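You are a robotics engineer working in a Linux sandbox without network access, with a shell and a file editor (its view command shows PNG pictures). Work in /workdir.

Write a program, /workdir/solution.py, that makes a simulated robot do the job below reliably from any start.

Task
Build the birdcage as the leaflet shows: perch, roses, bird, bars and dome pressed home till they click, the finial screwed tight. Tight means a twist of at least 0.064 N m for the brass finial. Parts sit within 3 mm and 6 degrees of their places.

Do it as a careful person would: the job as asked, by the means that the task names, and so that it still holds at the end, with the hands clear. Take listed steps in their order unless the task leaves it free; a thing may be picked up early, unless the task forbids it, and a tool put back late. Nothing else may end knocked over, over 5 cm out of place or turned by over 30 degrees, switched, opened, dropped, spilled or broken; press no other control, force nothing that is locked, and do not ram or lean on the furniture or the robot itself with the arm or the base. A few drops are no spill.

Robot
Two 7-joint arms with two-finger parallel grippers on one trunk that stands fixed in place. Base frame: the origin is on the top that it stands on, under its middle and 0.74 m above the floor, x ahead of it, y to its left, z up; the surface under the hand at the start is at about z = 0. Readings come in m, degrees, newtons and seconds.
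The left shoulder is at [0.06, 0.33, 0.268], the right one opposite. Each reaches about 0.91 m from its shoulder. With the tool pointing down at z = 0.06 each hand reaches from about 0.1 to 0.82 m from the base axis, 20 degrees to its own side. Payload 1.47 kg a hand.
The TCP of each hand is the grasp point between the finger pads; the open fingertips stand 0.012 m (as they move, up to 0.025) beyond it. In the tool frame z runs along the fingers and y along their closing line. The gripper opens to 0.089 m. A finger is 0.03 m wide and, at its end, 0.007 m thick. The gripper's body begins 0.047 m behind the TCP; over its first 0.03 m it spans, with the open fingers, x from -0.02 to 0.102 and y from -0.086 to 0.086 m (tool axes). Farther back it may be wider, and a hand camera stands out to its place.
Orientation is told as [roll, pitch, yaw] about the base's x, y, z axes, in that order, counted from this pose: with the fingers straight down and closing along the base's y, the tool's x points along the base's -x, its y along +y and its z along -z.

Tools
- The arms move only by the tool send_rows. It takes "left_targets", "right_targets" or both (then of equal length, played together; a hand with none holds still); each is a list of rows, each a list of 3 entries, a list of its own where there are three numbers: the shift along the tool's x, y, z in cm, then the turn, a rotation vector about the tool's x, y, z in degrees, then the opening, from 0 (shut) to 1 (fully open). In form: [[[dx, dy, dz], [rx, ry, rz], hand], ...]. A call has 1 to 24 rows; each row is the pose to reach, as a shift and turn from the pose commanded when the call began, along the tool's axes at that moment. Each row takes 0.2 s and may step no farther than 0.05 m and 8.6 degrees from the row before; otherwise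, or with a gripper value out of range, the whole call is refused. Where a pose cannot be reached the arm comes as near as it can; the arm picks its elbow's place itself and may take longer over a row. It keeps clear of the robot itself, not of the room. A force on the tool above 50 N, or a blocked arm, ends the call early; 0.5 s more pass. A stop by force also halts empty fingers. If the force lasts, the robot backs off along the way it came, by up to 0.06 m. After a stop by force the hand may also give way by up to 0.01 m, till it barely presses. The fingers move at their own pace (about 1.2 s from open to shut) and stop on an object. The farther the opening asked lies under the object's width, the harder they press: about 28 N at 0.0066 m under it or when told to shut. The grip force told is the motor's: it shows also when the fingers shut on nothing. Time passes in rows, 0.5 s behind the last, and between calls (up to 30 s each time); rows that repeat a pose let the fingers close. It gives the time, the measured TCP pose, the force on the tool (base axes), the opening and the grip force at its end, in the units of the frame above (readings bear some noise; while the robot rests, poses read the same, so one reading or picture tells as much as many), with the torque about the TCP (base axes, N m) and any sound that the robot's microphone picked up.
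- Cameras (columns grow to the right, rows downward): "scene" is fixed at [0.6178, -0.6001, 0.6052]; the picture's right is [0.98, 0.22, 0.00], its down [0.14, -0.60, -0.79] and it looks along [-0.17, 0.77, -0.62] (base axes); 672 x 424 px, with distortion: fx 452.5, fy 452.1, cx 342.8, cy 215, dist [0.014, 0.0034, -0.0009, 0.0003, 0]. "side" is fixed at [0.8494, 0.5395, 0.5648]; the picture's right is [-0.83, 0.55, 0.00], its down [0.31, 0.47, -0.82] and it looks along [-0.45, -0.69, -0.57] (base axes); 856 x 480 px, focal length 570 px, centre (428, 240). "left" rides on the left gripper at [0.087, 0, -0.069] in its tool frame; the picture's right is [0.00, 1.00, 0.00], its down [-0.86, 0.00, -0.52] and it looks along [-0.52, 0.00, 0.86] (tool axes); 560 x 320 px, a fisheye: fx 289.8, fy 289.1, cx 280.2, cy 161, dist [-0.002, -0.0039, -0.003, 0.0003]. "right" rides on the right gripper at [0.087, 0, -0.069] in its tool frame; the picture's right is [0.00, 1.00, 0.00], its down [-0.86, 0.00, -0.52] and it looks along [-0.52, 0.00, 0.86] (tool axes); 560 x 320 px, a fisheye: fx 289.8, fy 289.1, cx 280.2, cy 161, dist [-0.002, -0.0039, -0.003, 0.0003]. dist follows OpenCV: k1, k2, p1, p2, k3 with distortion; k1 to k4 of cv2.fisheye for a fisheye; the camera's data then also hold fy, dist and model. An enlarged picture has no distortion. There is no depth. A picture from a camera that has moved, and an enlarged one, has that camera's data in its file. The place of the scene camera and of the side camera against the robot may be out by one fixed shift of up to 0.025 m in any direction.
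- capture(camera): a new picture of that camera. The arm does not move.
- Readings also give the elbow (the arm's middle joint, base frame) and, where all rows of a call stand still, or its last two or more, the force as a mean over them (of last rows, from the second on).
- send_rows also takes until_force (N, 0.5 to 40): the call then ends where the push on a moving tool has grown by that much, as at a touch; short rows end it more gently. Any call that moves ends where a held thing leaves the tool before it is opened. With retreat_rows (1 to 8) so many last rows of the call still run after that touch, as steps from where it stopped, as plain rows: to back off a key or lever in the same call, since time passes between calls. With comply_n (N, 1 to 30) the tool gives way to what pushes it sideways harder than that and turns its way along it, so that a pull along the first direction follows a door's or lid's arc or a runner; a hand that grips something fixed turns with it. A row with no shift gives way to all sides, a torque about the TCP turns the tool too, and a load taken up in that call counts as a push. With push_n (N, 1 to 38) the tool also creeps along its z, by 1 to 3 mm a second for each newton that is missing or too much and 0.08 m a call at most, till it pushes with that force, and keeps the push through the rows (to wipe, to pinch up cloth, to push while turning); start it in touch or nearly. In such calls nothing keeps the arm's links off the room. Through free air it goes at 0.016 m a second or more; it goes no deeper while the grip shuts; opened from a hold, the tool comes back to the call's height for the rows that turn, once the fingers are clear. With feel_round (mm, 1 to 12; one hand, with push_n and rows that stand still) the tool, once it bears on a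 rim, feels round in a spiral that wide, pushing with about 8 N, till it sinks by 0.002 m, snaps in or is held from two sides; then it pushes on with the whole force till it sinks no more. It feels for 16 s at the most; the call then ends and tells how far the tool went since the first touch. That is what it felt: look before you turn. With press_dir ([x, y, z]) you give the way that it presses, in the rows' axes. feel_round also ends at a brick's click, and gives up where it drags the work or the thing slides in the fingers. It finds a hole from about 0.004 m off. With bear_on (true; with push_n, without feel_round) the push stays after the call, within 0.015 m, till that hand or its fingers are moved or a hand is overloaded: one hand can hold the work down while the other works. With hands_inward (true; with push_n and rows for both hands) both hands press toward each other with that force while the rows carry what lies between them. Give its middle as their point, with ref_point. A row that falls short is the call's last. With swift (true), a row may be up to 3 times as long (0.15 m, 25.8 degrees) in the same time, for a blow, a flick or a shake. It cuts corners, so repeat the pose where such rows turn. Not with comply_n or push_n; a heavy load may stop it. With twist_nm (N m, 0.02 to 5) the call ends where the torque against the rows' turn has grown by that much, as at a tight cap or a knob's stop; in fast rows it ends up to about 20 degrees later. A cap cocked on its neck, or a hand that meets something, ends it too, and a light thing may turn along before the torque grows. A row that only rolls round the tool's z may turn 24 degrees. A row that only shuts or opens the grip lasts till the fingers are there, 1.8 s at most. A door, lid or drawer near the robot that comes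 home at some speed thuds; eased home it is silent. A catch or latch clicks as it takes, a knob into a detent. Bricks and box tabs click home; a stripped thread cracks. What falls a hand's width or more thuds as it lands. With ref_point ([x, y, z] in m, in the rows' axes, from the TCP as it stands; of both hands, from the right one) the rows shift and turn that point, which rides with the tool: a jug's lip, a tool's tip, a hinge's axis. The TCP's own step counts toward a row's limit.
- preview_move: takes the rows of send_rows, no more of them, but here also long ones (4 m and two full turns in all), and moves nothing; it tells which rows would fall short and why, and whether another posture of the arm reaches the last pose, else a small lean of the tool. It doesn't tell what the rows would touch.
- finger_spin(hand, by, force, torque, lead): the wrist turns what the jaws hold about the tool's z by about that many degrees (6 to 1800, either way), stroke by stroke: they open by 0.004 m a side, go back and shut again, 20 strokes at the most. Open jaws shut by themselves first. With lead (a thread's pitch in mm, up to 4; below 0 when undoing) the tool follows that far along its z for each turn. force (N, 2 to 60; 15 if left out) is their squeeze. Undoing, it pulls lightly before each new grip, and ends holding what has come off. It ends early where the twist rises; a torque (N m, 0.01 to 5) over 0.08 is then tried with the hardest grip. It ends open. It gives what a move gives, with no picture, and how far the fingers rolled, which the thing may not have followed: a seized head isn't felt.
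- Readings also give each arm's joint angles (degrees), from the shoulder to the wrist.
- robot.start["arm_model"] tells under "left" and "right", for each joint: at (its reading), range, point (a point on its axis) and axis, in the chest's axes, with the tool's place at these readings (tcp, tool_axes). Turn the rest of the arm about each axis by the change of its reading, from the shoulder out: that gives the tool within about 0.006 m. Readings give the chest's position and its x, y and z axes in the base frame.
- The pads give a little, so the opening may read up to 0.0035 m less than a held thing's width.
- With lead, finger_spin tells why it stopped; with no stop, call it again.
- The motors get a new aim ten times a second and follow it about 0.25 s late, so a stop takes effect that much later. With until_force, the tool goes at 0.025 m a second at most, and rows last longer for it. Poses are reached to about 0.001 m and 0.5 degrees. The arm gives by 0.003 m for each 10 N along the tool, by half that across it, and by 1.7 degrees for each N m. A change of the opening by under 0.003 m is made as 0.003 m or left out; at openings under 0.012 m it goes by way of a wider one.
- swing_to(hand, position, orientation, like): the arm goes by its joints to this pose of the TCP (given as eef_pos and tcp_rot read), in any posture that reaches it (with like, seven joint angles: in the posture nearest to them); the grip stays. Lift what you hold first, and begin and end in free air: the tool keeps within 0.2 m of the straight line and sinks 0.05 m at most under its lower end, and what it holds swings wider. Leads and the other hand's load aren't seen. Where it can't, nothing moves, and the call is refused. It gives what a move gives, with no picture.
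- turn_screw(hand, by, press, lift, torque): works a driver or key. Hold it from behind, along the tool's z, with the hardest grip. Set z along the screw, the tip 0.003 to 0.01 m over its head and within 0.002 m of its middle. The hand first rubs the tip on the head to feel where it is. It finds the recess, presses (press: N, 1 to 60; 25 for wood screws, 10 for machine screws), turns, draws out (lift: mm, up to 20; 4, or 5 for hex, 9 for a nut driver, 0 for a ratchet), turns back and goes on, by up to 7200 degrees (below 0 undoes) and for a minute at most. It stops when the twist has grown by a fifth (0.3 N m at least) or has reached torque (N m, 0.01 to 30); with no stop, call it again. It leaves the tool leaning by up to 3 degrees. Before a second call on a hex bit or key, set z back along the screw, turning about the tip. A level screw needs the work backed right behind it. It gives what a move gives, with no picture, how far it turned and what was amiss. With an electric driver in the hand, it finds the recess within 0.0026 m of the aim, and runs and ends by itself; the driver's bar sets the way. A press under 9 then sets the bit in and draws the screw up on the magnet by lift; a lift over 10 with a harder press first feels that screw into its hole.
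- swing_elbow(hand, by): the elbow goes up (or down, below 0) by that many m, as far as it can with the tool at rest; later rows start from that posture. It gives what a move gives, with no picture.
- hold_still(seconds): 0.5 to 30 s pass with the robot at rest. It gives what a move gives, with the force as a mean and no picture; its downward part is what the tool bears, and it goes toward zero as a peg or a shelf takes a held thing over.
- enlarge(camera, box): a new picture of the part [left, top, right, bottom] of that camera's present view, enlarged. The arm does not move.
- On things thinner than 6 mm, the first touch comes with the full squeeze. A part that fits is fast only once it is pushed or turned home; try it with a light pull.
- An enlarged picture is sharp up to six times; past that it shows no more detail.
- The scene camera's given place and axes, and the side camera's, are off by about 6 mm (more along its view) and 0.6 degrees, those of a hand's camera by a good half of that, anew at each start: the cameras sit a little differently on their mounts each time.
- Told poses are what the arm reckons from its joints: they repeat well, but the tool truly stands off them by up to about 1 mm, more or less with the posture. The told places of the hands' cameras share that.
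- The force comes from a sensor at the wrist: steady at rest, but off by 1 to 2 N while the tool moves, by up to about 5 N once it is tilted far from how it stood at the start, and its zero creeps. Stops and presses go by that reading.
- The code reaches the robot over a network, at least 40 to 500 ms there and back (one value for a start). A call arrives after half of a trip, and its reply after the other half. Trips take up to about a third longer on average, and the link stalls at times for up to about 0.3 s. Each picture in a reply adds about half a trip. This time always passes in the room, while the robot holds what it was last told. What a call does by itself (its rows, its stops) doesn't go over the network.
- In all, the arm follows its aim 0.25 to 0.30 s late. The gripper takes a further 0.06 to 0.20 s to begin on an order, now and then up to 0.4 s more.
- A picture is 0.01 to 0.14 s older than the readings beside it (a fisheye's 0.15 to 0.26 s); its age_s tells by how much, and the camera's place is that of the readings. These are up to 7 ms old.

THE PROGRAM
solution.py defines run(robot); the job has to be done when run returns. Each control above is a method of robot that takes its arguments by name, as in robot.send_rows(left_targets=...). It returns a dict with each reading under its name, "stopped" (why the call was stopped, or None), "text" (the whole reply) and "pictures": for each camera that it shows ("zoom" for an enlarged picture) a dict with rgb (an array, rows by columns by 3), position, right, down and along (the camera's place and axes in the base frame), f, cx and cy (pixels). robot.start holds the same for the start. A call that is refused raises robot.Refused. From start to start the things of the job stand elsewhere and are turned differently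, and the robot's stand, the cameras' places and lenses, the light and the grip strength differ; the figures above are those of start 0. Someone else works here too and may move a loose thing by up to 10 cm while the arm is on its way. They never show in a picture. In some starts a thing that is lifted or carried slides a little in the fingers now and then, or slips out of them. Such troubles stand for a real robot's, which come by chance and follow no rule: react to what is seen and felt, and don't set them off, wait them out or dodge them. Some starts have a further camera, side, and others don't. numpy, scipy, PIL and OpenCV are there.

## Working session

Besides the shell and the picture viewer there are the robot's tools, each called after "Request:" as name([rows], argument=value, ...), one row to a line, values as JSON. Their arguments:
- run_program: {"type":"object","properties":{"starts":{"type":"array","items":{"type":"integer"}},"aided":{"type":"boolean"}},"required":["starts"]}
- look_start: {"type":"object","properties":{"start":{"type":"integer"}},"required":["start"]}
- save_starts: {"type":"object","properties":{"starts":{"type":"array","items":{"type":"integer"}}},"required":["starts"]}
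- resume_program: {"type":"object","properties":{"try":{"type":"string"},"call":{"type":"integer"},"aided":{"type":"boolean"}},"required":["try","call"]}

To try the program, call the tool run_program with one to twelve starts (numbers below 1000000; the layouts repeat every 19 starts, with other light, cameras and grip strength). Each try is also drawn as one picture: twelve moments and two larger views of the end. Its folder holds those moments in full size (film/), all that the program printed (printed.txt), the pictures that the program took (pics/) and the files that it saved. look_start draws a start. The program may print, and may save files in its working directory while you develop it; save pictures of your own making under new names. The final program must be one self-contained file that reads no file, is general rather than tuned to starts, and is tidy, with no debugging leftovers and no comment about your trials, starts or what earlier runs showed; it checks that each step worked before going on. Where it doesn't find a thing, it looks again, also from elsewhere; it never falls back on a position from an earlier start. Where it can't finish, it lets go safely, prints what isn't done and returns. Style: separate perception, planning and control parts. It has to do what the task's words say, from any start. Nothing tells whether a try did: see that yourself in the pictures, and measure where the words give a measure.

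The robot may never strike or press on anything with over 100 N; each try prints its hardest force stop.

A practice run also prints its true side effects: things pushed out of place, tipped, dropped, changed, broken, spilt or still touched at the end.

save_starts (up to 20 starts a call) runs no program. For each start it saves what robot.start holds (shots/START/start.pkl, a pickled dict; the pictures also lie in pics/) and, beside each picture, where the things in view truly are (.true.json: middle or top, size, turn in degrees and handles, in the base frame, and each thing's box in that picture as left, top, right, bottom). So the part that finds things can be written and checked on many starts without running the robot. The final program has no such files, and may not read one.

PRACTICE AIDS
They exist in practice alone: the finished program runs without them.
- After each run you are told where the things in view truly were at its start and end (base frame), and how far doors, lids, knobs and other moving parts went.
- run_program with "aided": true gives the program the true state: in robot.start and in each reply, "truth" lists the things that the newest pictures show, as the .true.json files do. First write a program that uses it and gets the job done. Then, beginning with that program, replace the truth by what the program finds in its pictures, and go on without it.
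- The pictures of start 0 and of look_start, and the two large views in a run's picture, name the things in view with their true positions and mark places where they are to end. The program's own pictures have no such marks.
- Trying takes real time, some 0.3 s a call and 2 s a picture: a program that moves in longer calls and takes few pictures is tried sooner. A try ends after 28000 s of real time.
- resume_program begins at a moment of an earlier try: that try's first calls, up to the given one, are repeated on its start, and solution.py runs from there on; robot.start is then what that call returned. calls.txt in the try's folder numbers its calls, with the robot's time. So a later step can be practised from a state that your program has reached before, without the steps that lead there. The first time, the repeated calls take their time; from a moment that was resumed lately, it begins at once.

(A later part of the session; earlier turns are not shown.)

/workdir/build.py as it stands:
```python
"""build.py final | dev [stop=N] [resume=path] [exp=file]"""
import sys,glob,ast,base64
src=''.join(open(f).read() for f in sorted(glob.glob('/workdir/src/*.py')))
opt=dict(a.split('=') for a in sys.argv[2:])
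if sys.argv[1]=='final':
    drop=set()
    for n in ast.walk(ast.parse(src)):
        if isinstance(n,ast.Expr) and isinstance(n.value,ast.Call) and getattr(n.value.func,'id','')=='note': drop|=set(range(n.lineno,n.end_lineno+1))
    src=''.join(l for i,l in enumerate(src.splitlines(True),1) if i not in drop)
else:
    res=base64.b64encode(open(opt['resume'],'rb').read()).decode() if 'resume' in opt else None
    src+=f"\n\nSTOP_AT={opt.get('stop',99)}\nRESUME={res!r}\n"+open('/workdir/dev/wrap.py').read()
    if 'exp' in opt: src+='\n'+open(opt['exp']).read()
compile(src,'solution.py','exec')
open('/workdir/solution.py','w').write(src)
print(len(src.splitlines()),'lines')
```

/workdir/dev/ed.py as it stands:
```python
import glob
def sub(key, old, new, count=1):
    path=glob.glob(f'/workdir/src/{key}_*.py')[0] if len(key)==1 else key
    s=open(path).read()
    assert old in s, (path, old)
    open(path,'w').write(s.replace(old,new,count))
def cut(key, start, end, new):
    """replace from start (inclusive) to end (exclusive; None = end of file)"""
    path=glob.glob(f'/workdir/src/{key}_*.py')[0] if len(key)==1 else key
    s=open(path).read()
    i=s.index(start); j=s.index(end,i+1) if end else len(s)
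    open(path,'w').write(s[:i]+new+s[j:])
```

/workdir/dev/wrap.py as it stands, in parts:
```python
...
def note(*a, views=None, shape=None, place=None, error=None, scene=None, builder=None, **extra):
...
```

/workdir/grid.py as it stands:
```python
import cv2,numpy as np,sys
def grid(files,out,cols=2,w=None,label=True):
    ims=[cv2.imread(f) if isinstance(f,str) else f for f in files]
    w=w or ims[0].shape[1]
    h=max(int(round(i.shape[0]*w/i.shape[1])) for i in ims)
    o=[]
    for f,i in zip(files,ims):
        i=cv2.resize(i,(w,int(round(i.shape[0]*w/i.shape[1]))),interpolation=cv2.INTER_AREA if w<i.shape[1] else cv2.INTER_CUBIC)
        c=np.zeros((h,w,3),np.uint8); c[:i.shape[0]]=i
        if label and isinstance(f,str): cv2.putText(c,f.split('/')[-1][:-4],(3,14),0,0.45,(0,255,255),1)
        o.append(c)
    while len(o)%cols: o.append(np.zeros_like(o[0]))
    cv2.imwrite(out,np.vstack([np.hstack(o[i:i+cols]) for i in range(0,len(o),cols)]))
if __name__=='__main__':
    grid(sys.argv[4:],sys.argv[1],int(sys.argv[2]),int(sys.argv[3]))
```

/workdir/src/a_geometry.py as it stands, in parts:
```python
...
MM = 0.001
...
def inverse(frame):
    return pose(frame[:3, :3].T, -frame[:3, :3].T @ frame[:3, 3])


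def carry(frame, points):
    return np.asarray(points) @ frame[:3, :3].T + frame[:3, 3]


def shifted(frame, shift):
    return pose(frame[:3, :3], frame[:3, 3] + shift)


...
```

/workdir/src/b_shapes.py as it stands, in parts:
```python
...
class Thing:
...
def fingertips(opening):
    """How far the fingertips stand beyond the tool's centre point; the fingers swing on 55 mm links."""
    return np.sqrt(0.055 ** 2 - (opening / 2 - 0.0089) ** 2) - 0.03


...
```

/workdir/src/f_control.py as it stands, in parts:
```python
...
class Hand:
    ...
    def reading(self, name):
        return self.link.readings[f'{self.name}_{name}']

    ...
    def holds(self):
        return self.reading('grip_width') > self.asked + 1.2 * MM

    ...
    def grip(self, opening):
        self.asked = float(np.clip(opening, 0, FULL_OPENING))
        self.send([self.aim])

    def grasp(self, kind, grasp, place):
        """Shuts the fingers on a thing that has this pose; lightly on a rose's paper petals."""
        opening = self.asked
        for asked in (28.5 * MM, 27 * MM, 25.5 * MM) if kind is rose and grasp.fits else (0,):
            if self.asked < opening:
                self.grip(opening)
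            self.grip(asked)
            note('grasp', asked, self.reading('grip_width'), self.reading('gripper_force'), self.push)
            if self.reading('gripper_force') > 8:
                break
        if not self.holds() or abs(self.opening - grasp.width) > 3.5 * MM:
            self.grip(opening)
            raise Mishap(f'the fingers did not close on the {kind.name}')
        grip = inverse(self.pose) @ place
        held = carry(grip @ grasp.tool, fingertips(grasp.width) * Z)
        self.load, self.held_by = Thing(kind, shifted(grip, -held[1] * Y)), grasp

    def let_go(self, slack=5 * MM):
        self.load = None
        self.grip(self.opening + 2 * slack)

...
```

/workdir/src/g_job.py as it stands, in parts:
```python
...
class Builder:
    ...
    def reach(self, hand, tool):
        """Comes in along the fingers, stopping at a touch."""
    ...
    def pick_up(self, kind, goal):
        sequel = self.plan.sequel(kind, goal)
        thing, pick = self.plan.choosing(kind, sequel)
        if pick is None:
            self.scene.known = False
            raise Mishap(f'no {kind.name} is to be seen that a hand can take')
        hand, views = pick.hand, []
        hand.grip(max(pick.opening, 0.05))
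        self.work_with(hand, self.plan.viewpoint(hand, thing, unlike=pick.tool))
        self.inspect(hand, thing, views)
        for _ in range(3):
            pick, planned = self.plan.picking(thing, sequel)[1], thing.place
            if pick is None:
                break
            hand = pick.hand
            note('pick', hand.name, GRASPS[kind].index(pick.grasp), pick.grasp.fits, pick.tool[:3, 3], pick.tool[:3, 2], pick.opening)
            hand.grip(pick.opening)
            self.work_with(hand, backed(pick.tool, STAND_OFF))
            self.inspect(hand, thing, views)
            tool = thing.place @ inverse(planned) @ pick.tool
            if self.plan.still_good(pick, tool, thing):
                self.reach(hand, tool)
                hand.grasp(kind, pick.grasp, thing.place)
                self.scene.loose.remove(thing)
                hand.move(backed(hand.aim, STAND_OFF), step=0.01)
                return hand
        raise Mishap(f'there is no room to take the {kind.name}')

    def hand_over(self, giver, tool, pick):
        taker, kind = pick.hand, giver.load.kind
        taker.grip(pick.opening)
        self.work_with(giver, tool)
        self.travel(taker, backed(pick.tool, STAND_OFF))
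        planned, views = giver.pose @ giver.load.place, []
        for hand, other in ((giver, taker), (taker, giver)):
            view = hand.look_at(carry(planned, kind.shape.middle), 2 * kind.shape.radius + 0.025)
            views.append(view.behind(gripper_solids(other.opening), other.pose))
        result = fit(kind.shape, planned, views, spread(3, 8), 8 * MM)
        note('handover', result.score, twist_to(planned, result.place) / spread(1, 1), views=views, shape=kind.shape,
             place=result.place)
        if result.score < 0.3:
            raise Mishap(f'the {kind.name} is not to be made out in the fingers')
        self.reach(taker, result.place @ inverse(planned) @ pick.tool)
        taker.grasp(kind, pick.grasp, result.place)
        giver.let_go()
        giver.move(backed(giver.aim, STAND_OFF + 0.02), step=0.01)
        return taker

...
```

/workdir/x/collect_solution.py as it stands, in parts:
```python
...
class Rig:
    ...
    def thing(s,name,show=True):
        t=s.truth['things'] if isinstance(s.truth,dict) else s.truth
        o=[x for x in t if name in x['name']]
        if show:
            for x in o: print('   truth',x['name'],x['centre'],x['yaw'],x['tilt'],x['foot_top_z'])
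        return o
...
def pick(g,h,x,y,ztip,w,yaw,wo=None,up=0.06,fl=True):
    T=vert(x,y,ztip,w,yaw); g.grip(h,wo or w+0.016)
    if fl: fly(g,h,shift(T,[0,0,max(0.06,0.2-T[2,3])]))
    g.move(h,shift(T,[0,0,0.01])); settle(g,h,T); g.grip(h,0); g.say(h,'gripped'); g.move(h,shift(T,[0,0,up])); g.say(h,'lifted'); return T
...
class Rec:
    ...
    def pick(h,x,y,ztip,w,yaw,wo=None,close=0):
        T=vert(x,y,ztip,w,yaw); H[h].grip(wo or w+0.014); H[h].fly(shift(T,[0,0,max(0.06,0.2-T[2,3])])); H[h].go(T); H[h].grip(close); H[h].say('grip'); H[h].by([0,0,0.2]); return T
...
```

View /workdir/v/a.png

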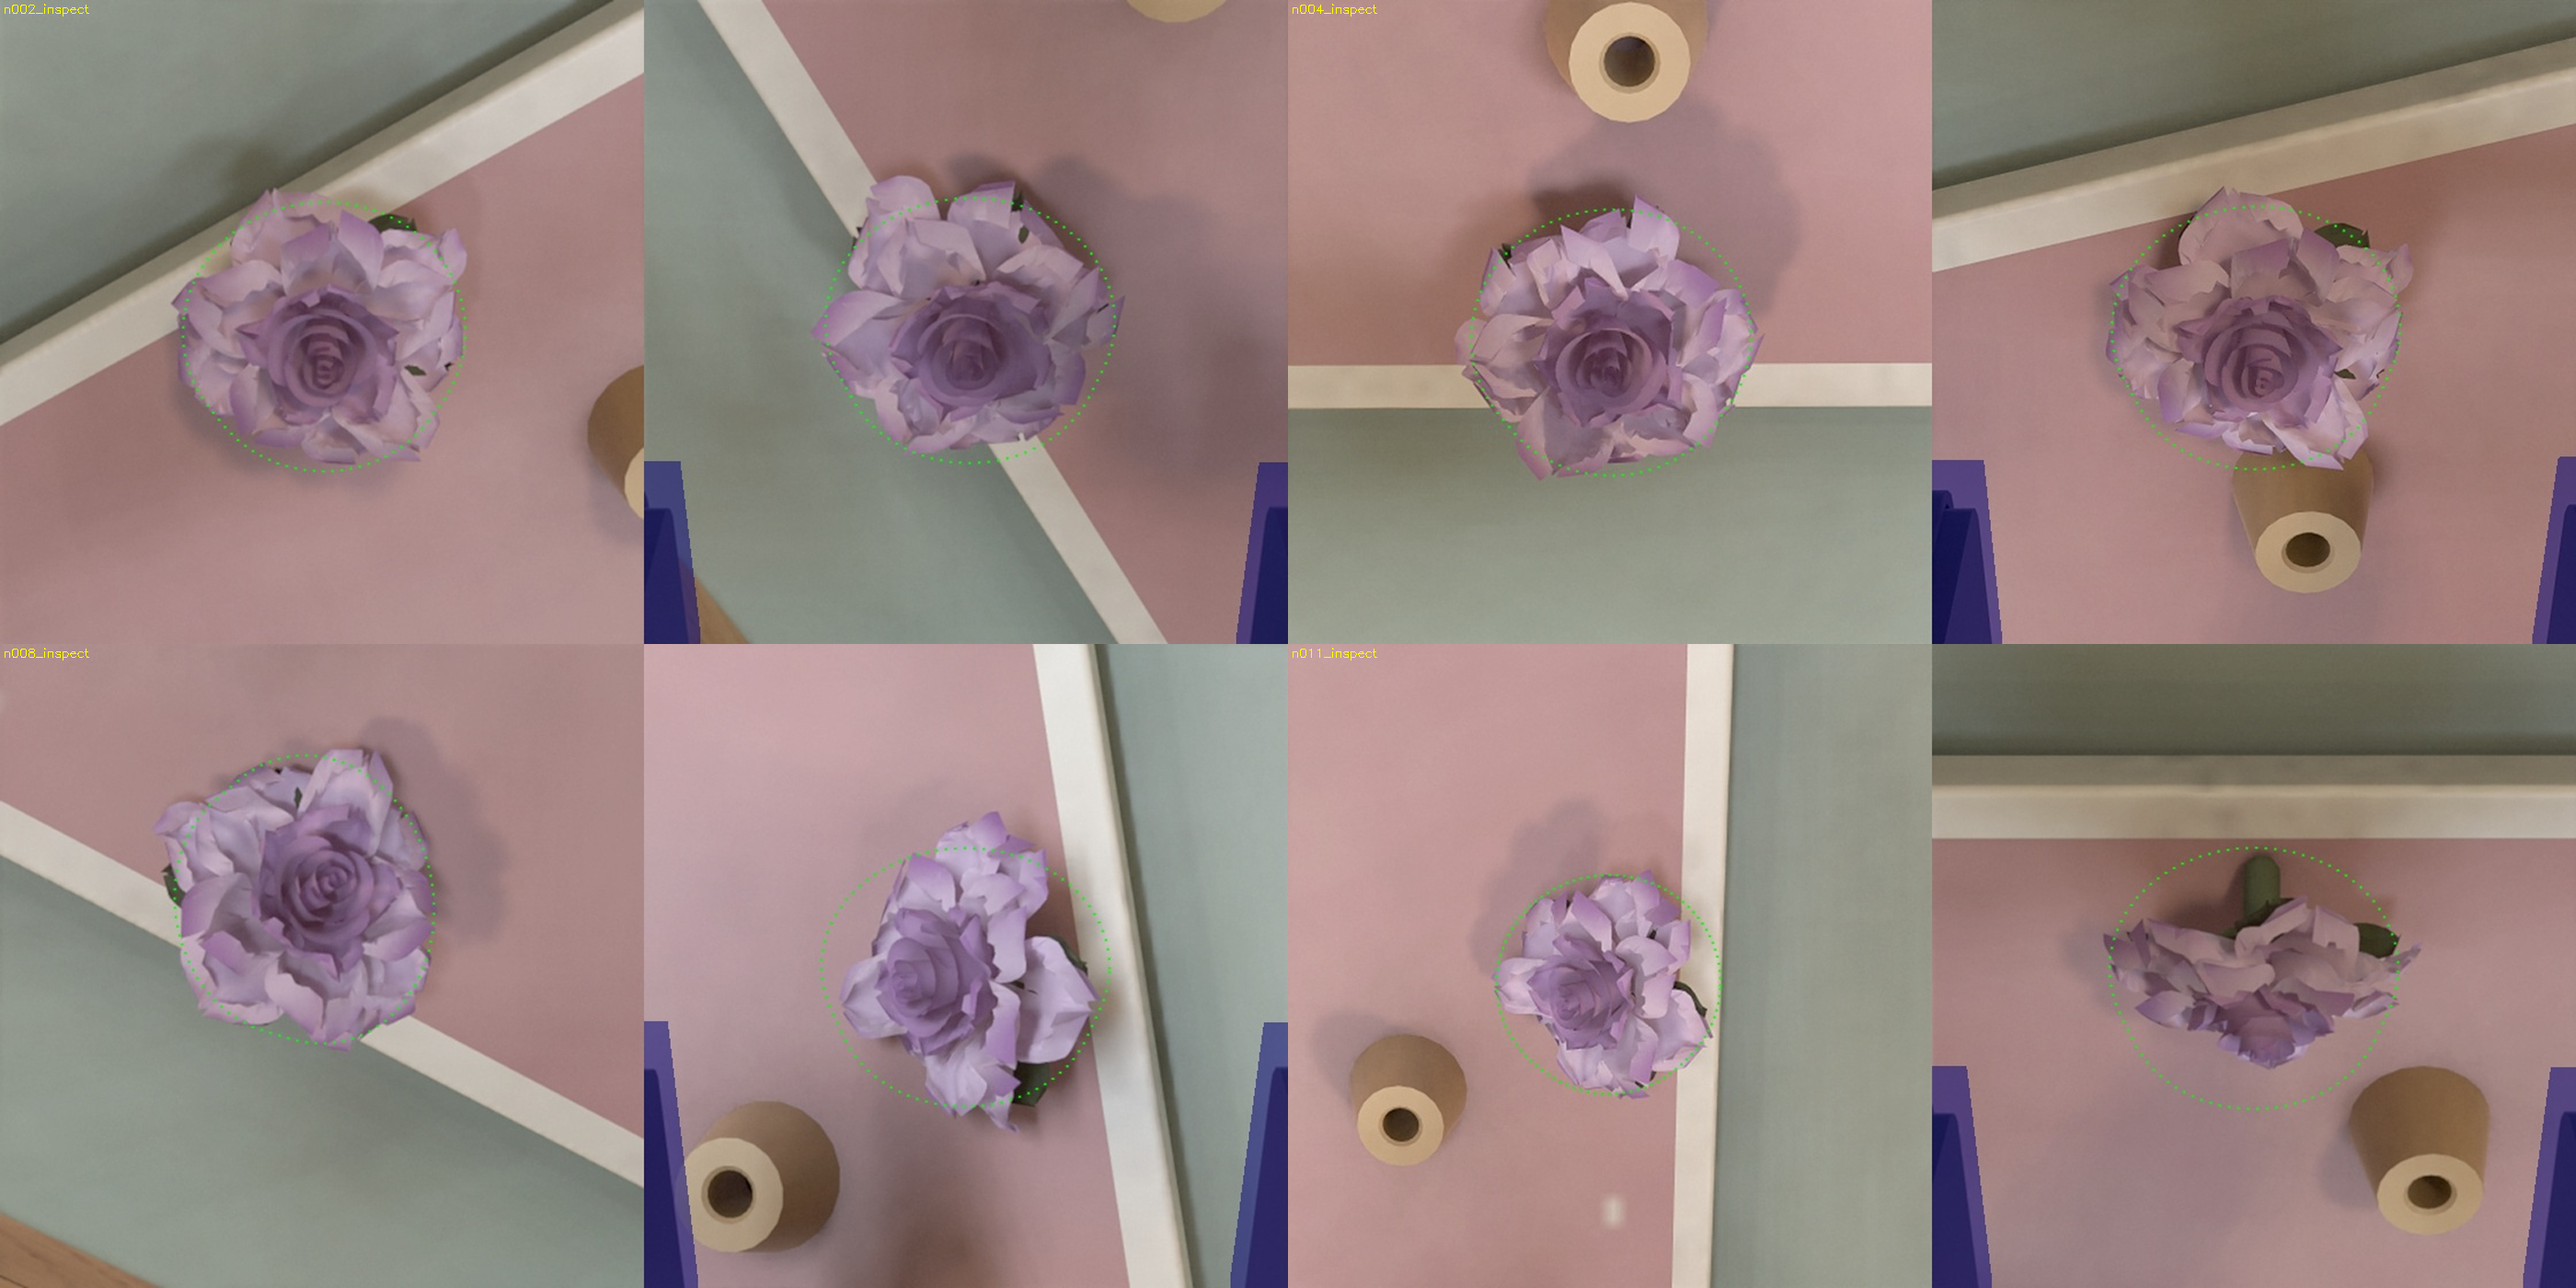

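```bash
cd /workdir && PYTHONPATH=dev python3 - <<'E'
from ed import *
cut('f','''        for asked in (28.5 * MM, 27 * MM''','''        if not self.holds() or abs''','''        for asked in np.arange(29, 19, -3.1) * MM if kind is rose and grasp.fits else (0,):
            self.grip(asked)
            note('grasp', asked, self.reading('grip_width'), self.reading('gripper_force'), self.push)
            if self.reading('gripper_force') > 6:
                break
''')
E
python3 build.py dev resume=runs/018_start18/state_0104.pkl
```

```text
1880 lines
```

Request:
resume_program(try="018_start18", call=104)

```text
start 18: the program ran to its end; ended at 1287 s after 634 calls; force stops 0; side effects: bc ring is still touched; picture: runs/020_start18/film.png
truly, at the start (base frame, m): green cage ring middle [0.475, -0.205, 0.024], turned 90.0 degrees; turned perch middle [0.525, -0.085, 0.041], turned 90.0 degrees; china bluebird middle [0.484, -0.092, 0.021], turned 80.0 degrees; mauve paper rose middle [0.555, -0.017, 0.022], turned -115.0 degrees; mauve paper rose middle [0.56, 0.142, 0.022], turned -123.0 degrees; cage bar middle [0.345, -0.125, 0.076], turned 90.0 degrees; cage bar middle [0.345, -0.17, 0.076], turned 90.0 degrees; cage bar middle [0.345, -0.215, 0.076], turned 90.0 degrees; cage bar middle [0.345, -0.26, 0.076], turned 90.0 degrees; cage bar middle [0.345, 0.125, 0.076], turned 90.0 degrees; cage bar middle [0.345, 0.17, 0.076], turned 90.0 degrees; cage bar middle [0.345, 0.215, 0.076], turned 90.0 degrees; cage bar middle [0.345, 0.26, 0.076], turned 90.0 degrees; wire dome middle [0.424, 0.169, 0.05], turned -88.0 degrees; brass finial middle [0.532, 0.259, 0.025], turned -168.0 degrees; green cage plinth middle [0.38,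 0.0, 0.02], turned 90.0 degrees
truly, at the end (base frame, m): green cage ring middle [0.475, -0.205, 0.069], turned 90.0 degrees; turned perch middle [0.378, -0.002, 0.043], turned 5.0 degrees; china bluebird middle [0.378, 0.001, 0.079], turned 91.0 degrees; mauve paper rose middle [0.398, 0.02, 0.03], turned -34.0 degrees; mauve paper rose middle [0.398, -0.022, 0.03], turned -34.0 degrees; cage bar middle [0.33, 0.018, 0.077], turned -14.0 degrees; cage bar middle [0.398, -0.05, 0.077], turned 18.0 degrees; cage bar middle [0.33, -0.022, 0.077], turned 151.0 degrees; cage bar middle [0.426, 0.018, 0.077], turned 146.0 degrees; cage bar middle [0.358, 0.046, 0.077], turned 168.0 degrees; cage bar middle [0.398, 0.046, 0.077], turned 92.0 degrees; cage bar middle [0.358, -0.05, 0.077], turned 83.0 degrees; cage bar middle [0.426, -0.022, 0.077], turned -14.0 degrees; wire dome middle [0.424, 0.169, 0.05], turned -88.0 degrees; brass finial middle [0.532, 0.259, 0.025], turned -168.0 degrees; pink project board middle [0.43, 0.0, 0.014], turned 90.0 degrees
Fitting the bird: the bird slipped out of the fingers.
Fitting the bird: no bird is to be seen that a hand can take.
Fitting the ring: the ring is not to be made out in the fingers.
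Fitting the ring: the ring is not to be made out in the fingers.
Fitting the ring: the ring is not to be made out in the fingers.
Fitting the ring: the ring is not to be made out in the fingers.
Fitting the ring: the ring is not to be made out in the fingers.
Fitting the ring: the ring is not to be made out in the fingers.
built 12 time 1287 cpu 42
```

```bash
cd /workdir && ./L 020_start18 | grep -v ' press ' | cut -c1-150
```

```text
 104 0.0 0 step 1 rose 0
 109 194.3 1 inspect rose True 0.4378 [0.5596 0.142 0.022 ] [-0.0018 -0.0023 1. ] [001]
 109 194.3 1 pick left 0 True [0.5596 0.1419 0.0466] [ 0.0018 0.0023 -1. ] 0.0437
 113 201.1 1 inspect rose True 0.4378 [0.5595 0.1416 0.022 ] [-0.002 -0.0022 1. ] [002]
 117 209.2 1 grasp 0.029 0.0307 4 [-0.1 0.4 0.2]
 118 210.4 1 grasp 0.0259 0.0304 13.5 [-0.1 0.5 0.3]
 129 230.2 2 gauge rose 0.9695266 [ 0.0727 0.422 -0.0606 -0.3327 0.7026 0.1227] [ 0.0104 -0. 0.041 0. 0. 0. ] [003]
 137 244.9 3 sight 0.98012835 [-1.2 -0.32 -0.54 0.1 0.17 0.18] [004]
 139 250.1 3 peck [0. 0. 0.] 6.556 [ 0.1 -0.1 0.2] [0.01 0.04 2.44]
 143 255.3 3 send_rows None ['heard: snap'] 
 144 256.6 3 pressed True [-0.0198 0.0299 0.444 ]
 146 259.9 3 step 2 rose 0
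 151 268.9 4 inspect rose True 0.584 [ 0.5556 -0.017 0.0225] [ 0.0002 -0.002 1. ] [005]
 151 268.9 4 pick right 2 True [ 0.5595 -0.018 0.0471] [-0.0002 0.002 -1. ] 0.0437
 155 277.5 5 inspect rose True 0.584 [ 0.5558 -0.0166 0.0228] [-0.0004 -0.0027 1. ] [006]
 159 285.5 5 grasp 0.029 0.0295 1.8 [-0.1 -0.5 -0.2]
 160 286.8 5 grasp 0.0259 0.0295 11.8 [-0.2 -0.4 -0.1]
 171 308.7 6 gauge rose 0.9606687 [-0.42 1.26 1.01 -0.16 0.06 0.43] [ 0.0011 -0. 0.0334 -0. 0. 0.0001] [007]
 179 322.8 6 sight 0.9835158 [ 1.04 -0.01 0.87 -0.13 -0.19 -0.34] [008]
 181 328.1 6 peck [0. 0. 0.] 6.094 [-0.1 0. 0.4] [ 0.43 -0.06 2.9 ]
 186 334.4 6 send_rows None ['heard: snap'] 
 187 335.7 6 pressed True [ 0.2952 -0.1681 -0.3939]
 189 339.4 6 step 3 bird 0
 194 347.5 7 inspect bird True 0.3566 [ 0.4834 -0.092 0.0236] [ 0.9155 -0.1844 -0.3575] [009]
 194 347.5 7 pick right 12 False [ 0.4631 -0.0892 0.0504] [-0.3657 -0.0113 -0.9307] 0.0158
 198 356.1 7 inspect bird True 0.3566 [ 0.4841 -0.092 0.0236] [ 0.9198 -0.179 -0.3492] [010]
 202 364.2 7 grasp 0 0.004 25.4 [-0.7 -0.3 -0.3]
 205 371.1 8 swing_to stopped (right hand): the held thing left the tool; the commanded pose is now the measured one ['heard: thud'] 
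 205 371.1 8 PRINT Fitting the bird: the bird slipped out of the fingers.
 205 371.1 8 step 3 bird 1
 205 371.1 8 PRINT Fitting the bird: no bird is to be seen that a hand can take.
 205 371.1 8 step 3 bird 2
 237 403.7 20 survey [011]
 237 403.7 20 step 3 bird surveyed
 242 424.8 21 inspect bird True 0.3811 [0.5475 0.1732 0.0236] [ 0.2416 0.8988 -0.3659] [012]
 242 424.8 21 pick left 12 False [0.5436 0.1533 0.0505] [-0.0223 -0.3718 -0.928 ] 0.0158
 246 433.8 22 inspect bird True 0.3811 [0.5482 0.1736 0.0235] [ 0.2415 0.907 -0.345 ] [013]
 250 442.1 22 grasp 0 0.004 25.5 [-0.2 -0.1 0.4]
 258 457.3 22 handover 0.87945265 [-0.09 -2.29 -1.32 1.25 -5.47 5.24] [014]
 262 465.5 22 grasp 0 0.0211 27.7 [ 0.8 -0.9 0.2]
 275 491.0 23 gauge bird 0.9580622 [ 1.09 -0.08 -0.21 0.03 0.4 -0.55] [-0.0037 -0.0127 0.0508 0.0001 -0. 0. ] [015]
 282 503.6 24 sight 0.990701 [-0.3777 0.2333 -0.1048 -0.0996 -0.0372 0.002 ] [016]
 284 508.9 24 peck [0. 0. 0.] 6.653 [ 0.6 0.6 -0.3] [ 0.05 -0.05 2.34]
 298 527.1 24 send_rows None ['heard: snap'] 
 299 529.2 24 pressed True [-0.21 -0.06 -1.25]
 301 532.5 24 step 4 bar 0
 305 538.7 24 inspect bar True 0.6823 [ 0.3458 -0.2603 0.075 ] [0.0002 0.0006 1. ] [017]
 305 538.7 24 pick right 1 True [ 0.3459 -0.2602 0.136 ] [-0.0002 -0.0006 -1. ] 0.024
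 309 545.6 25 inspect bar True 0.6823 [ 0.3452 -0.2603 0.0761] [-0.0018 0.0002 1. ] [018]
 313 553.8 25 grasp 0 0.0115 27.4 [ 0.1 0.2 -0.1]
 325 575.1 25 gauge bar 0.7578761 [-3.09 -0.4 1.37 0.36 -1.32 0.17] [ 0.069 0.0354 0.0257 -0.0001 0.0003 0. ] [019]
 332 588.3 26 sight 0.99058855 [-0.0846 -0.2851 0.2401 0.2822 -0.1295 0.0859] [020]
 334 593.6 26 peck [0. 0. 0.] 6.379 [ 0.6 -0.2 -0.3] [0.22 0.06 3.63]
 349 612.9 26 send_rows None ['heard: snap'] 
 350 615.0 26 pressed True [ 0.24 -0.32 -1.98]
 352 618.2 26 step 5 bar 0
 357 626.0 26 inspect bar True 0.8081 [0.3449 0.1698 0.075 ] [0.0028 0.0005 1. ] [021]
 357 626.0 27 pick left 1 True [0.3451 0.1699 0.1359] [-0.0028 -0.0005 -1. ] 0.024
 361 634.4 27 inspect bar True 0.8081 [0.3445 0.1699 0.0754] [0.0036 0.0008 1. ] [022]
 365 642.6 27 grasp 0 0.0115 28 [0.5 0. 0.3]
 377 666.2 28 gauge bar 0.75407255 [ 0.2212 -0.0273 -0.396 -0.0196 0.266 0.0271] [-0.0066 0.0079 0.0087 -0. -0. -0. ] [023]
 385 681.6 28 sight 0.98918664 [-0.8811 -0.1834 -0.3135 -0.0235 0.083 0.0507] [024]
 387 686.9 28 peck [0. 0. 0.] 6.296 [0. 0. 0.1] [0.56 0.07 3.7 ]
 401 704.9 28 send_rows None ['heard: snap'] 
 402 707.0 28 pressed True [ 0.4 0.3 -1.4]
 404 710.4 28 step 6 bar 0
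 408 715.5 28 inspect bar True 0.6942 [0.3445 0.1248 0.0765] [ 0.0037 -0.0032 1. ] [025]
 408 715.5 28 pick left 0 True [0.3447 0.1246 0.1375] [-0.0037 0.0032 -1. ] 0.024
 412 720.3 29 inspect bar True 0.6942 [0.3447 0.1247 0.077 ] [ 0.0054 -0.0047 1. ] [026]
 416 728.4 29 grasp 0 0.0115 27.8 [0. 0.2 0. ]
 428 751.1 29 gauge bar 0.7600954 [ 0.3245 -0.1754 0.7316 0.1175 0.4415 0.1573] [-0.0003 0.0073 0.0217 -0. -0. -0. ] [027]
 436 766.2 30 sight 0.9868273 [-0.3459 -0.0021 -0.6126 -0.0456 0.0932 -0.0991] [028]
 438 771.0 30 send_rows stopped in row 8 (left hand): the force on the tool changed by as much as was asked; the commanded pose now lies on the row's 
 438 771.0 30 peck [0. 0. 0.] -0.5491 [ 0.1 -0.1 -0.1] [-0.24 -1.07 10.55]
 441 776.2 30 peck [0. 0. 0.] 6.451 [-0.1 -0.3 0.2] [ 0.19 -0.19 3.55]
 453 791.6 30 send_rows None ['heard: snap'] 
 454 793.6 30 pressed True [ 0.2456 0.4577 -0.4509]
 456 797.3 30 step 7 bar 0
 461 806.9 30 inspect bar True 0.7308 [ 0.3461 -0.1253 0.0749] [-0.0016 0.0001 1. ] [029]
 461 806.9 30 pick right 0 True [ 0.346 -0.1253 0.1358] [ 0.0016 -0.0001 -1. ] 0.024
 465 811.9 30 inspect bar True 0.7308 [ 0.3461 -0.1251 0.075 ] [0.0005 0.0005 1. ] [030]
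 469 820.1 30 grasp 0 0.012 27.9 [-0.1 -0.3 -0.1]
 481 841.0 31 gauge bar 0.74807227 [ 0.8239 0.0352 -0.7332 -0.0939 -0.0766 -0.5924] [ 0.083 0.0153 0.023 -0.0001 0.0003 0. ] [031]
 489 855.6 32 sight 0.99172026 [0.83 0.08 1.02 0.03 0.07 0.04] [032]
 491 860.8 32 peck [0. 0. 0.] 6.081 [-0.1 -0.2 -0.2] [ 0.05 -0.34 3.92]
 505 878.8 32 send_rows None ['heard: snap'] 
 506 880.6 32 pressed True [-0.45 -0.09 -1.78]
 508 884.0 32 step 8 bar 0
 512 890.7 32 inspect bar True 0.7162 [ 0.3461 -0.2151 0.075 ] [ 0.0009 -0. 1. ] [033]
 512 890.7 32 pick right 1 True [ 0.3462 -0.2152 0.136 ] [-0.0009 0. -1. ] 0.024
 516 898.9 32 inspect bar True 0.7162 [ 0.3455 -0.2153 0.0764] [-0.0024 -0.0008 1. ] [034]
 520 907.3 32 grasp 0 0.012 28.3 [-0.5 -0.4 -0.2]
 532 930.2 33 gauge bar 0.74914217 [-0.6262 -0.0128 0.2905 0.0257 -0.1172 0.1188] [ 0.0812 0.0085 0.0289 -0. 0.0003 0. ] [035]
 540 947.6 34 sight 0.99323595 [-0.1391 -0.1714 -0.447 -0.0161 -0.0774 0.1869] [036]
 542 952.8 34 peck [0. 0. 0.] 6.747 [-0.2 0.3 -0.1] [-0.53 -0.13 3.25]
 555 969.7 34 send_rows None ['heard: snap'] 
 556 971.6 34 pressed True [-0.68 -0.44 -1.65]
 558 975.2 34 step 9 bar 0
 563 984.5 34 inspect bar True 0.7239 [0.3451 0.2145 0.075 ] [ 0.0026 -0.0002 1. ] [037]
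 563 984.5 34 pick left 1 True [0.3452 0.2145 0.1359] [-0.0026 0.0002 -1. ] 0.024
 567 992.9 34 inspect bar True 0.7239 [0.3447 0.2146 0.0757] [ 0.0022 -0.0003 1. ] [038]
 571 1001.0 34 grasp 0 0.012 27.7 [-0.2 0.1 0.1]
 583 1025.2 35 gauge bar 0.75205463 [-0.0703 0.0415 -0.6285 -0.0405 0.0469 0.645 ] [ 0.0069 0.0091 0.015 -0. 0. -0. ] [039]
 590 1039.0 36 sight 0.9820352 [-1.58 0.16 -0.37 0.04 0. 0.25] [040]
 592 1044.2 36 peck [0. 0. 0.] 6.668 [0.1 0.2 0.2] [-0.14 -0.29 3.33]
 607 1063.5 36 send_rows None ['heard: snap'] 
 608 1065.4 36 pressed True [-0.16 0.11 -3.47]
 610 1068.7 36 step 10 bar 0
 615 1080.0 36 inspect bar True 0.4927 [ 0.3451 -0.1697 0.0754] [0.0006 0.0005 1. ] [041]
 615 1080.0 36 pick right 1 True [ 0.3451 -0.1697 0.1363] [-0.0006 -0.0005 -1. ] 0.024
 619 1087.2 36 inspect bar True 0.4927 [ 0.3451 -0.1703 0.0762] [0.0005 0.0002 1. ] [042]
 623 1095.2 36 grasp 0 0.0115 27.5 [ 0. -0.2 0.5]
 635 1117.2 37 gauge bar 0.755001 [ 0.0164 -0.1965 0.3011 0.2469 -0.013 0.2411] [ 0.0925 0.0209 0.025 -0.0001 0.0004 -0. ] [043]
 643 1133.5 38 sight 0.9907363 [ 0.5535 -0.5542 0.5349 -0.0205 0.0046 -0.0909] [044]
 645 1138.8 38 peck [0. 0. 0.] 5.936 [ 0. -0.6 -0.3] [-0.37 0.14 4.06]
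 659 1156.9 38 send_rows None ['heard: snap'] 
 660 1158.8 38 pressed True [-0.34 -0.56 -1.34]
 662 1162.1 38 step 11 bar 0
 667 1171.7 38 inspect bar True 0.7051 [0.3447 0.2595 0.0758] [-0.006 0.0001 1. ] [045]
 667 1171.7 38 pick left 1 True [0.3443 0.2595 0.1368] [ 0.006 -0.0001 -1. ] 0.024
 671 1180.0 38 inspect bar True 0.7051 [0.3449 0.2596 0.0756] [-0.0018 -0.0004 1. ] [046]
 675 1187.9 38 grasp 0 0.012 27.4 [ 0.1 -0.6 0.2]
 687 1210.8 39 gauge bar 0.7467358 [-0.1924 -0.1415 -0.3836 0.0912 -0.0455 -0.0004] [ 0.0051 0.0101 0.0125 -0. 0. -0. ] [047]
 694 1223.5 40 sight 0.98067695 [-0.91 -0.08 -1.25 0.01 0.04 -0.3 ] [048]
 696 1228.9 40 peck [0. 0. 0.] 6.259 [ 0. -0.1 0.1] [-0.06 -0.08 3.74]
 709 1245.7 40 send_rows None ['heard: snap'] 
 710 1247.8 40 pressed True [ 0.0886 0.1064 -0.159 ]
 712 1251.0 40 step 12 ring 0
 717 1258.2 40 inspect ring True 0.4546 [ 0.4756 -0.2049 0.0242] [-0.0011 -0.0008 1. ] [049]
 717 1258.2 41 pick right 1 True [ 0.5113 -0.1691 0.0457] [ 0.0011 0.0008 -1. ] 0.0318
 721 1265.0 41 inspect ring True 0.4546 [ 0.4757 -0.2052 0.0236] [0.0054 0.0058 1. ] [050]
 725 1273.3 41 grasp 0 0.0187 27.7 [-0.6 0.3 -0.2]
 728 1276.6 41 gauge ring 0.14525895 [-1.01 -1.6 -0.95 0.68 -0.75 -0.11] [0. 0. 0. 0. 0. 0.] [051]
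 728 1276.6 41 PRINT Fitting the ring: the ring is not to be made out in the fingers.
 728 1276.6 41 step 12 ring 1
 730 1278.7 41 gauge ring 0.15551354 [-1.5 -1.8 -1.05 0.45 -0.31 1.38] [0. 0. 0. 0. 0. 0.] [052]
 730 1278.7 41 PRINT Fitting the ring: the ring is not to be made out in the fingers.
 730 1278.7 41 step 12 ring 2
 732 1280.7 41 gauge ring 0.21034463 [-5.98 -0.26 -0.54 -1.48 -2.34 0.87] [0. 0. 0. 0. 0. 0.] [053]
 732 1280.7 41 PRINT Fitting the ring: the ring is not to be made out in the fingers.
 732 1280.7 41 step 12 ring 3
 734 1282.8 41 gauge ring 0.14658312 [-0.48 -1.68 -1.56 1.44 0.2 0.55] [0. 0. 0. 0. 0. 0.] [054]
 734 1282.8 41 PRINT Fitting the ring: the ring is not to be made out in the fingers.
 734 1282.8 42 step 12 ring 4
 736 1284.8 42 gauge ring 0.14521323 [-0.59 -1.66 -1.45 1.32 0.08 0.72] [0. 0. 0. 0. 0. 0.] [055]
 736 1284.8 42 PRINT Fitting the ring: the ring is not to be made out in the fingers.
 736 1284.8 42 step 12 ring 5
 738 1286.8 42 gauge ring 0.14323436 [-0.6 -1.62 -1.4 1.3 0.01 0.49] [0. 0. 0. 0. 0. 0.] [056]
 738 1286.8 42 PRINT Fitting the ring: the ring is not to be made out in the fingers.
 738 1286.8 42 PRINT built 12 time 1287 cpu 42
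```

```bash
cd /workdir && R=runs/020_start18 && python3 grid.py v/a.png 3 560 $R/n051_gauge.jpg $R/n048_sight.jpg $R/n050_inspect.jpg; grep -E '^ *20[0-5] ' $R/log.txt | cut -c1-200; grep -E '^ *(9[5-9]|10[0-3])\b' $R/calls.txt | head -3; sed -n 200,206p $R/calls.txt | cut -c1-200
```

```text
 202  364.2     7 grasp 0 0.004 25.4 [-0.7 -0.3 -0.3]
 204  367.9     8 route right [ 0.4796 -0.0891  0.0922] [ 0.46   -0.0245  0.1701] [ 0.46   -0.0245  0.1701] [  59.    4.  -35.  132.   68.   47. -116.]
 205  371.1     8     swing_to stopped (right hand): the held thing left the tool; the commanded pose is now the measured one ['heard: thud'] 
 205  371.1     8 PRINT Fitting the bird: the bird slipped out of the fingers.
 205  371.1     8 step 3 bird 1
 205  371.1     8 PRINT Fitting the bird: no bird is to be seen that a hand can take.
 205  371.1     8 step 3 bird 2
 205  371.1     8 route right [ 0.4666 -0.026   0.1495] [ 0.42  -0.421  0.3  ] [ 0.42  -0.421  0.3  ] [ 36. -29. -41. 125. -19.  79. -56.]
95 171.7 s send_rows
96 173.0 s send_rows
97 174.3 s send_rows
200 360.7 s send_rows
201 362.6 s send_rows
202 364.2 s send_rows
203 366.1 s send_rows
204 367.9 s send_rows
205 371.1 s swing_to
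206 373.7 s swing_to
```

View /workdir/v/a.png

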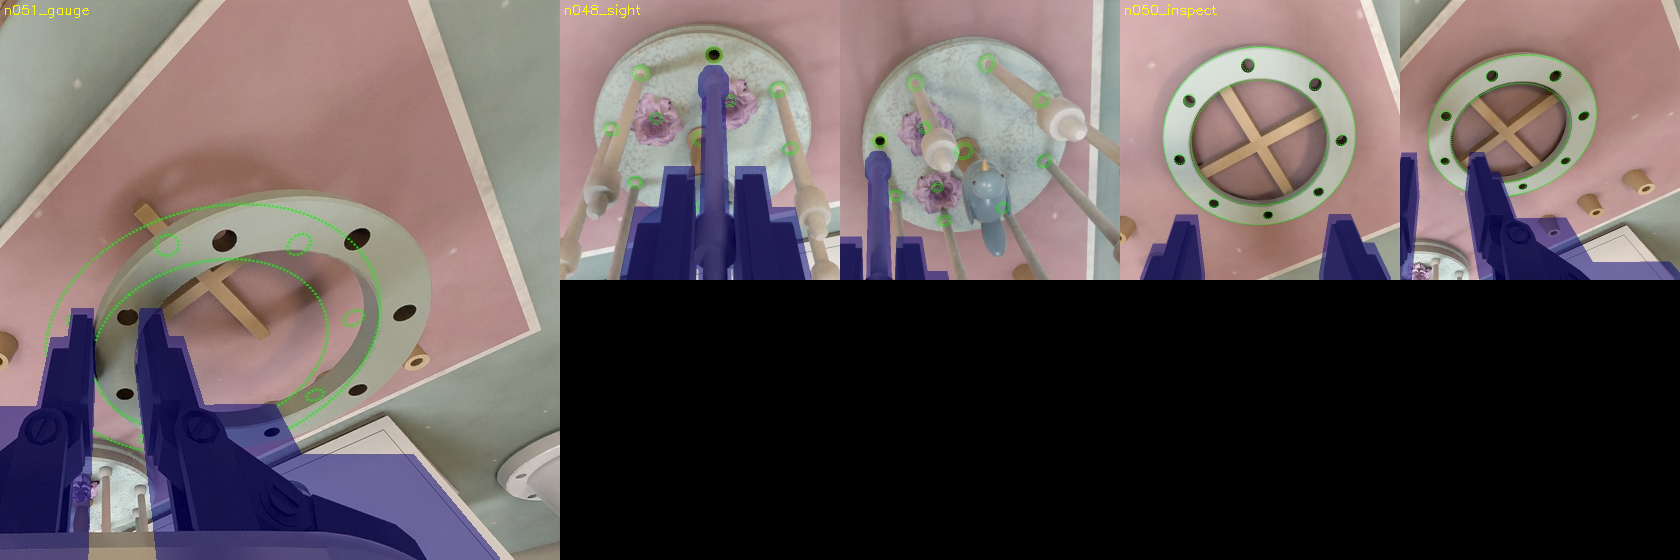

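```bash
cd /workdir && PYTHONPATH=dev python3 - <<'E'
from ed import *
sub('f','''    def grasp(self, kind, grasp, place):
        """Shuts the fingers on a thing that has this pose; lightly on a rose's paper petals."""''','''    def grasp(self, kind, grasp, tool):
        """Makes a grasp that was planned with the tool at this pose; a light one on a rose's paper petals."""''')
cut('f','''        grip = inverse(self.pose) @ place
''','''    def let_go''','''        planned = inverse(self.pose) @ tool
        centred = shifted(planned, -carry(planned, fingertips(grasp.width) * Z)[1] * Y)
        self.load, self.held_by = Thing(kind, centred @ inverse(grasp.tool)), grasp

''')
sub('g','hand.grasp(kind, pick.grasp, thing.place)','hand.grasp(kind, pick.grasp, tool)')
sub('g','''        self.reach(taker, result.place @ inverse(planned) @ pick.tool)
        taker.grasp(kind, pick.grasp, result.place)''','''        tool = result.place @ inverse(planned) @ pick.tool
        self.reach(taker, tool)
        taker.grasp(kind, pick.grasp, tool)''')
E
python3 build.py dev resume=runs/020_start18/state_0712.pkl stop=14
```

```text
1881 lines
```

Request:
resume_program(try="020_start18", call=608)

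```text
start 18: the program ran to its end; ended at 1218 s after 104 calls; force stops 0; side effects: bc bar is still touched; bc ring is still touched; picture: runs/021_start18/film.png
truly, at the start (base frame, m): green cage ring middle [0.475, -0.205, 0.024], turned 90.0 degrees; turned perch middle [0.525, -0.085, 0.041], turned 90.0 degrees; china bluebird middle [0.484, -0.092, 0.021], turned 80.0 degrees; mauve paper rose middle [0.555, -0.017, 0.022], turned -115.0 degrees; mauve paper rose middle [0.56, 0.142, 0.022], turned -123.0 degrees; cage bar middle [0.345, -0.125, 0.076], turned 90.0 degrees; cage bar middle [0.345, -0.17, 0.076], turned 90.0 degrees; cage bar middle [0.345, -0.215, 0.076], turned 90.0 degrees; cage bar middle [0.345, -0.26, 0.076], turned 90.0 degrees; cage bar middle [0.345, 0.125, 0.076], turned 90.0 degrees; cage bar middle [0.345, 0.17, 0.076], turned 90.0 degrees; cage bar middle [0.345, 0.215, 0.076], turned 90.0 degrees; cage bar middle [0.345, 0.26, 0.076], turned 90.0 degrees; wire dome middle [0.424, 0.169, 0.05], turned -88.0 degrees; brass finial middle [0.532, 0.259, 0.025], turned -168.0 degrees; green cage plinth middle [0.38, 0.0, 0.02], turned 90.0 degrees
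truly, at the end (base frame, m): green cage ring middle [0.485, -0.101, 0.255], turned -140.0 degrees; turned perch middle [0.38, -0.001, 0.043], turned 5.0 degrees; china bluebird middle [0.389, -0.275, 0.021], turned -4.0 degrees; mauve paper rose middle [0.399, 0.021, 0.03], turned -34.0 degrees; mauve paper rose middle [0.399, -0.021, 0.032], turned -27.0 degrees; cage bar middle [0.331, 0.019, 0.077], turned -14.0 degrees; cage bar middle [0.345, -0.17, 0.076], turned 90.0 degrees; cage bar middle [0.372, 0.029, 0.034], turned -65.0 degrees; cage bar middle [0.457, -0.019, 0.025], turned -5.0 degrees; cage bar middle [0.359, 0.047, 0.077], turned 169.0 degrees; cage bar middle [0.399, 0.048, 0.077], turned 92.0 degrees; cage bar middle [0.421, 0.42, 0.246], turned 29.0 degrees; cage bar middle [0.345, 0.26, 0.076], turned 90.0 degrees; wire dome middle [0.424, 0.169, 0.05], turned -88.0 degrees; brass finial middle [0.532, 0.259, 0.025], turned -168.0 degrees; green cage plinth middle [0.38, -0.001, 0.02], turned 91.0 degrees
Fitting the ring: the plinth is not where it was seen.
Fitting the ring: the plinth is not where it was seen.
Fitting the ring: the ring is not to be made out in the fingers.
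Fitting the ring: the ring is not to be made out in the fingers.
Fitting the ring: the ring is not to be made out in the fingers.
Fitting the ring: the ring is not to be made out in the fingers.
built 12 time 1218 cpu 23
```

```bash
cd /workdir && sed -n '711,714p' runs/020_start18/calls.txt && grep -c RESUME solution.py && python3 build.py dev resume=runs/020_start18/state_0712.pkl stop=14
```

```text
711 1249.1 s send_rows
712 1251.0 s send_rows
713 1252.9 s send_rows
714 1254.8 s swing_to
2
1881 lines
```

Request:
resume_program(try="020_start18", call=712)

```text
start 18: the program ran to its end; ended at 1574 s after 223 calls; force stops 0; side effects: bc ring is still touched; picture: runs/022_start18/film.png
truly, at the start (base frame, m): green cage ring middle [0.475, -0.205, 0.024], turned 90.0 degrees; turned perch middle [0.525, -0.085, 0.041], turned 90.0 degrees; china bluebird middle [0.484, -0.092, 0.021], turned 80.0 degrees; mauve paper rose middle [0.555, -0.017, 0.022], turned -115.0 degrees; mauve paper rose middle [0.56, 0.142, 0.022], turned -123.0 degrees; cage bar middle [0.345, -0.125, 0.076], turned 90.0 degrees; cage bar middle [0.345, -0.17, 0.076], turned 90.0 degrees; cage bar middle [0.345, -0.215, 0.076], turned 90.0 degrees; cage bar middle [0.345, -0.26, 0.076], turned 90.0 degrees; cage bar middle [0.345, 0.125, 0.076], turned 90.0 degrees; cage bar middle [0.345, 0.17, 0.076], turned 90.0 degrees; cage bar middle [0.345, 0.215, 0.076], turned 90.0 degrees; cage bar middle [0.345, 0.26, 0.076], turned 90.0 degrees; wire dome middle [0.424, 0.169, 0.05], turned -88.0 degrees; brass finial middle [0.532, 0.259, 0.025], turned -168.0 degrees; green cage plinth middle [0.38, 0.0, 0.02], turned 90.0 degrees
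truly, at the end (base frame, m): green cage ring middle [0.378, -0.002, 0.168], turned -178.0 degrees; turned perch middle [0.38, -0.001, 0.043], turned 5.0 degrees; china bluebird middle [0.389, -0.275, 0.021], turned -4.0 degrees; mauve paper rose middle [0.399, 0.021, 0.03], turned -34.0 degrees; mauve paper rose middle [0.399, -0.021, 0.032], turned -26.0 degrees; cage bar middle [0.332, 0.019, 0.077], turned -13.0 degrees; cage bar middle [0.469, -0.048, 0.021], turned 147.0 degrees; cage bar middle [0.372, 0.029, 0.034], turned -62.0 degrees; cage bar middle [0.466, -0.012, 0.016], turned 25.0 degrees; cage bar middle [0.359, 0.047, 0.077], turned 169.0 degrees; cage bar middle [0.399, 0.048, 0.077], turned 92.0 degrees; cage bar middle [0.42, -0.141, 0.017], turned 93.0 degrees; cage bar middle [0.437, 0.001, 0.08], turned -10.0 degrees; wire dome middle [0.424, 0.169, 0.05], turned -88.0 degrees; brass finial middle [0.532, 0.259, 0.025], turned -168.0 degrees; green cage plinth middle [0.38, -0.001, 0.02], turned 91.0 degrees
Fitting the ring: the plinth is not where it was seen.
Fitting the ring: the plinth is not where it was seen.
Fitting the ring: the plinth is not where it was seen.
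Fitting the ring: the plinth is not where it was seen.
Fitting the ring: the plinth is not where it was seen.
Fitting the ring: the plinth is not where it was seen.
built 12 time 1574 cpu 56
```

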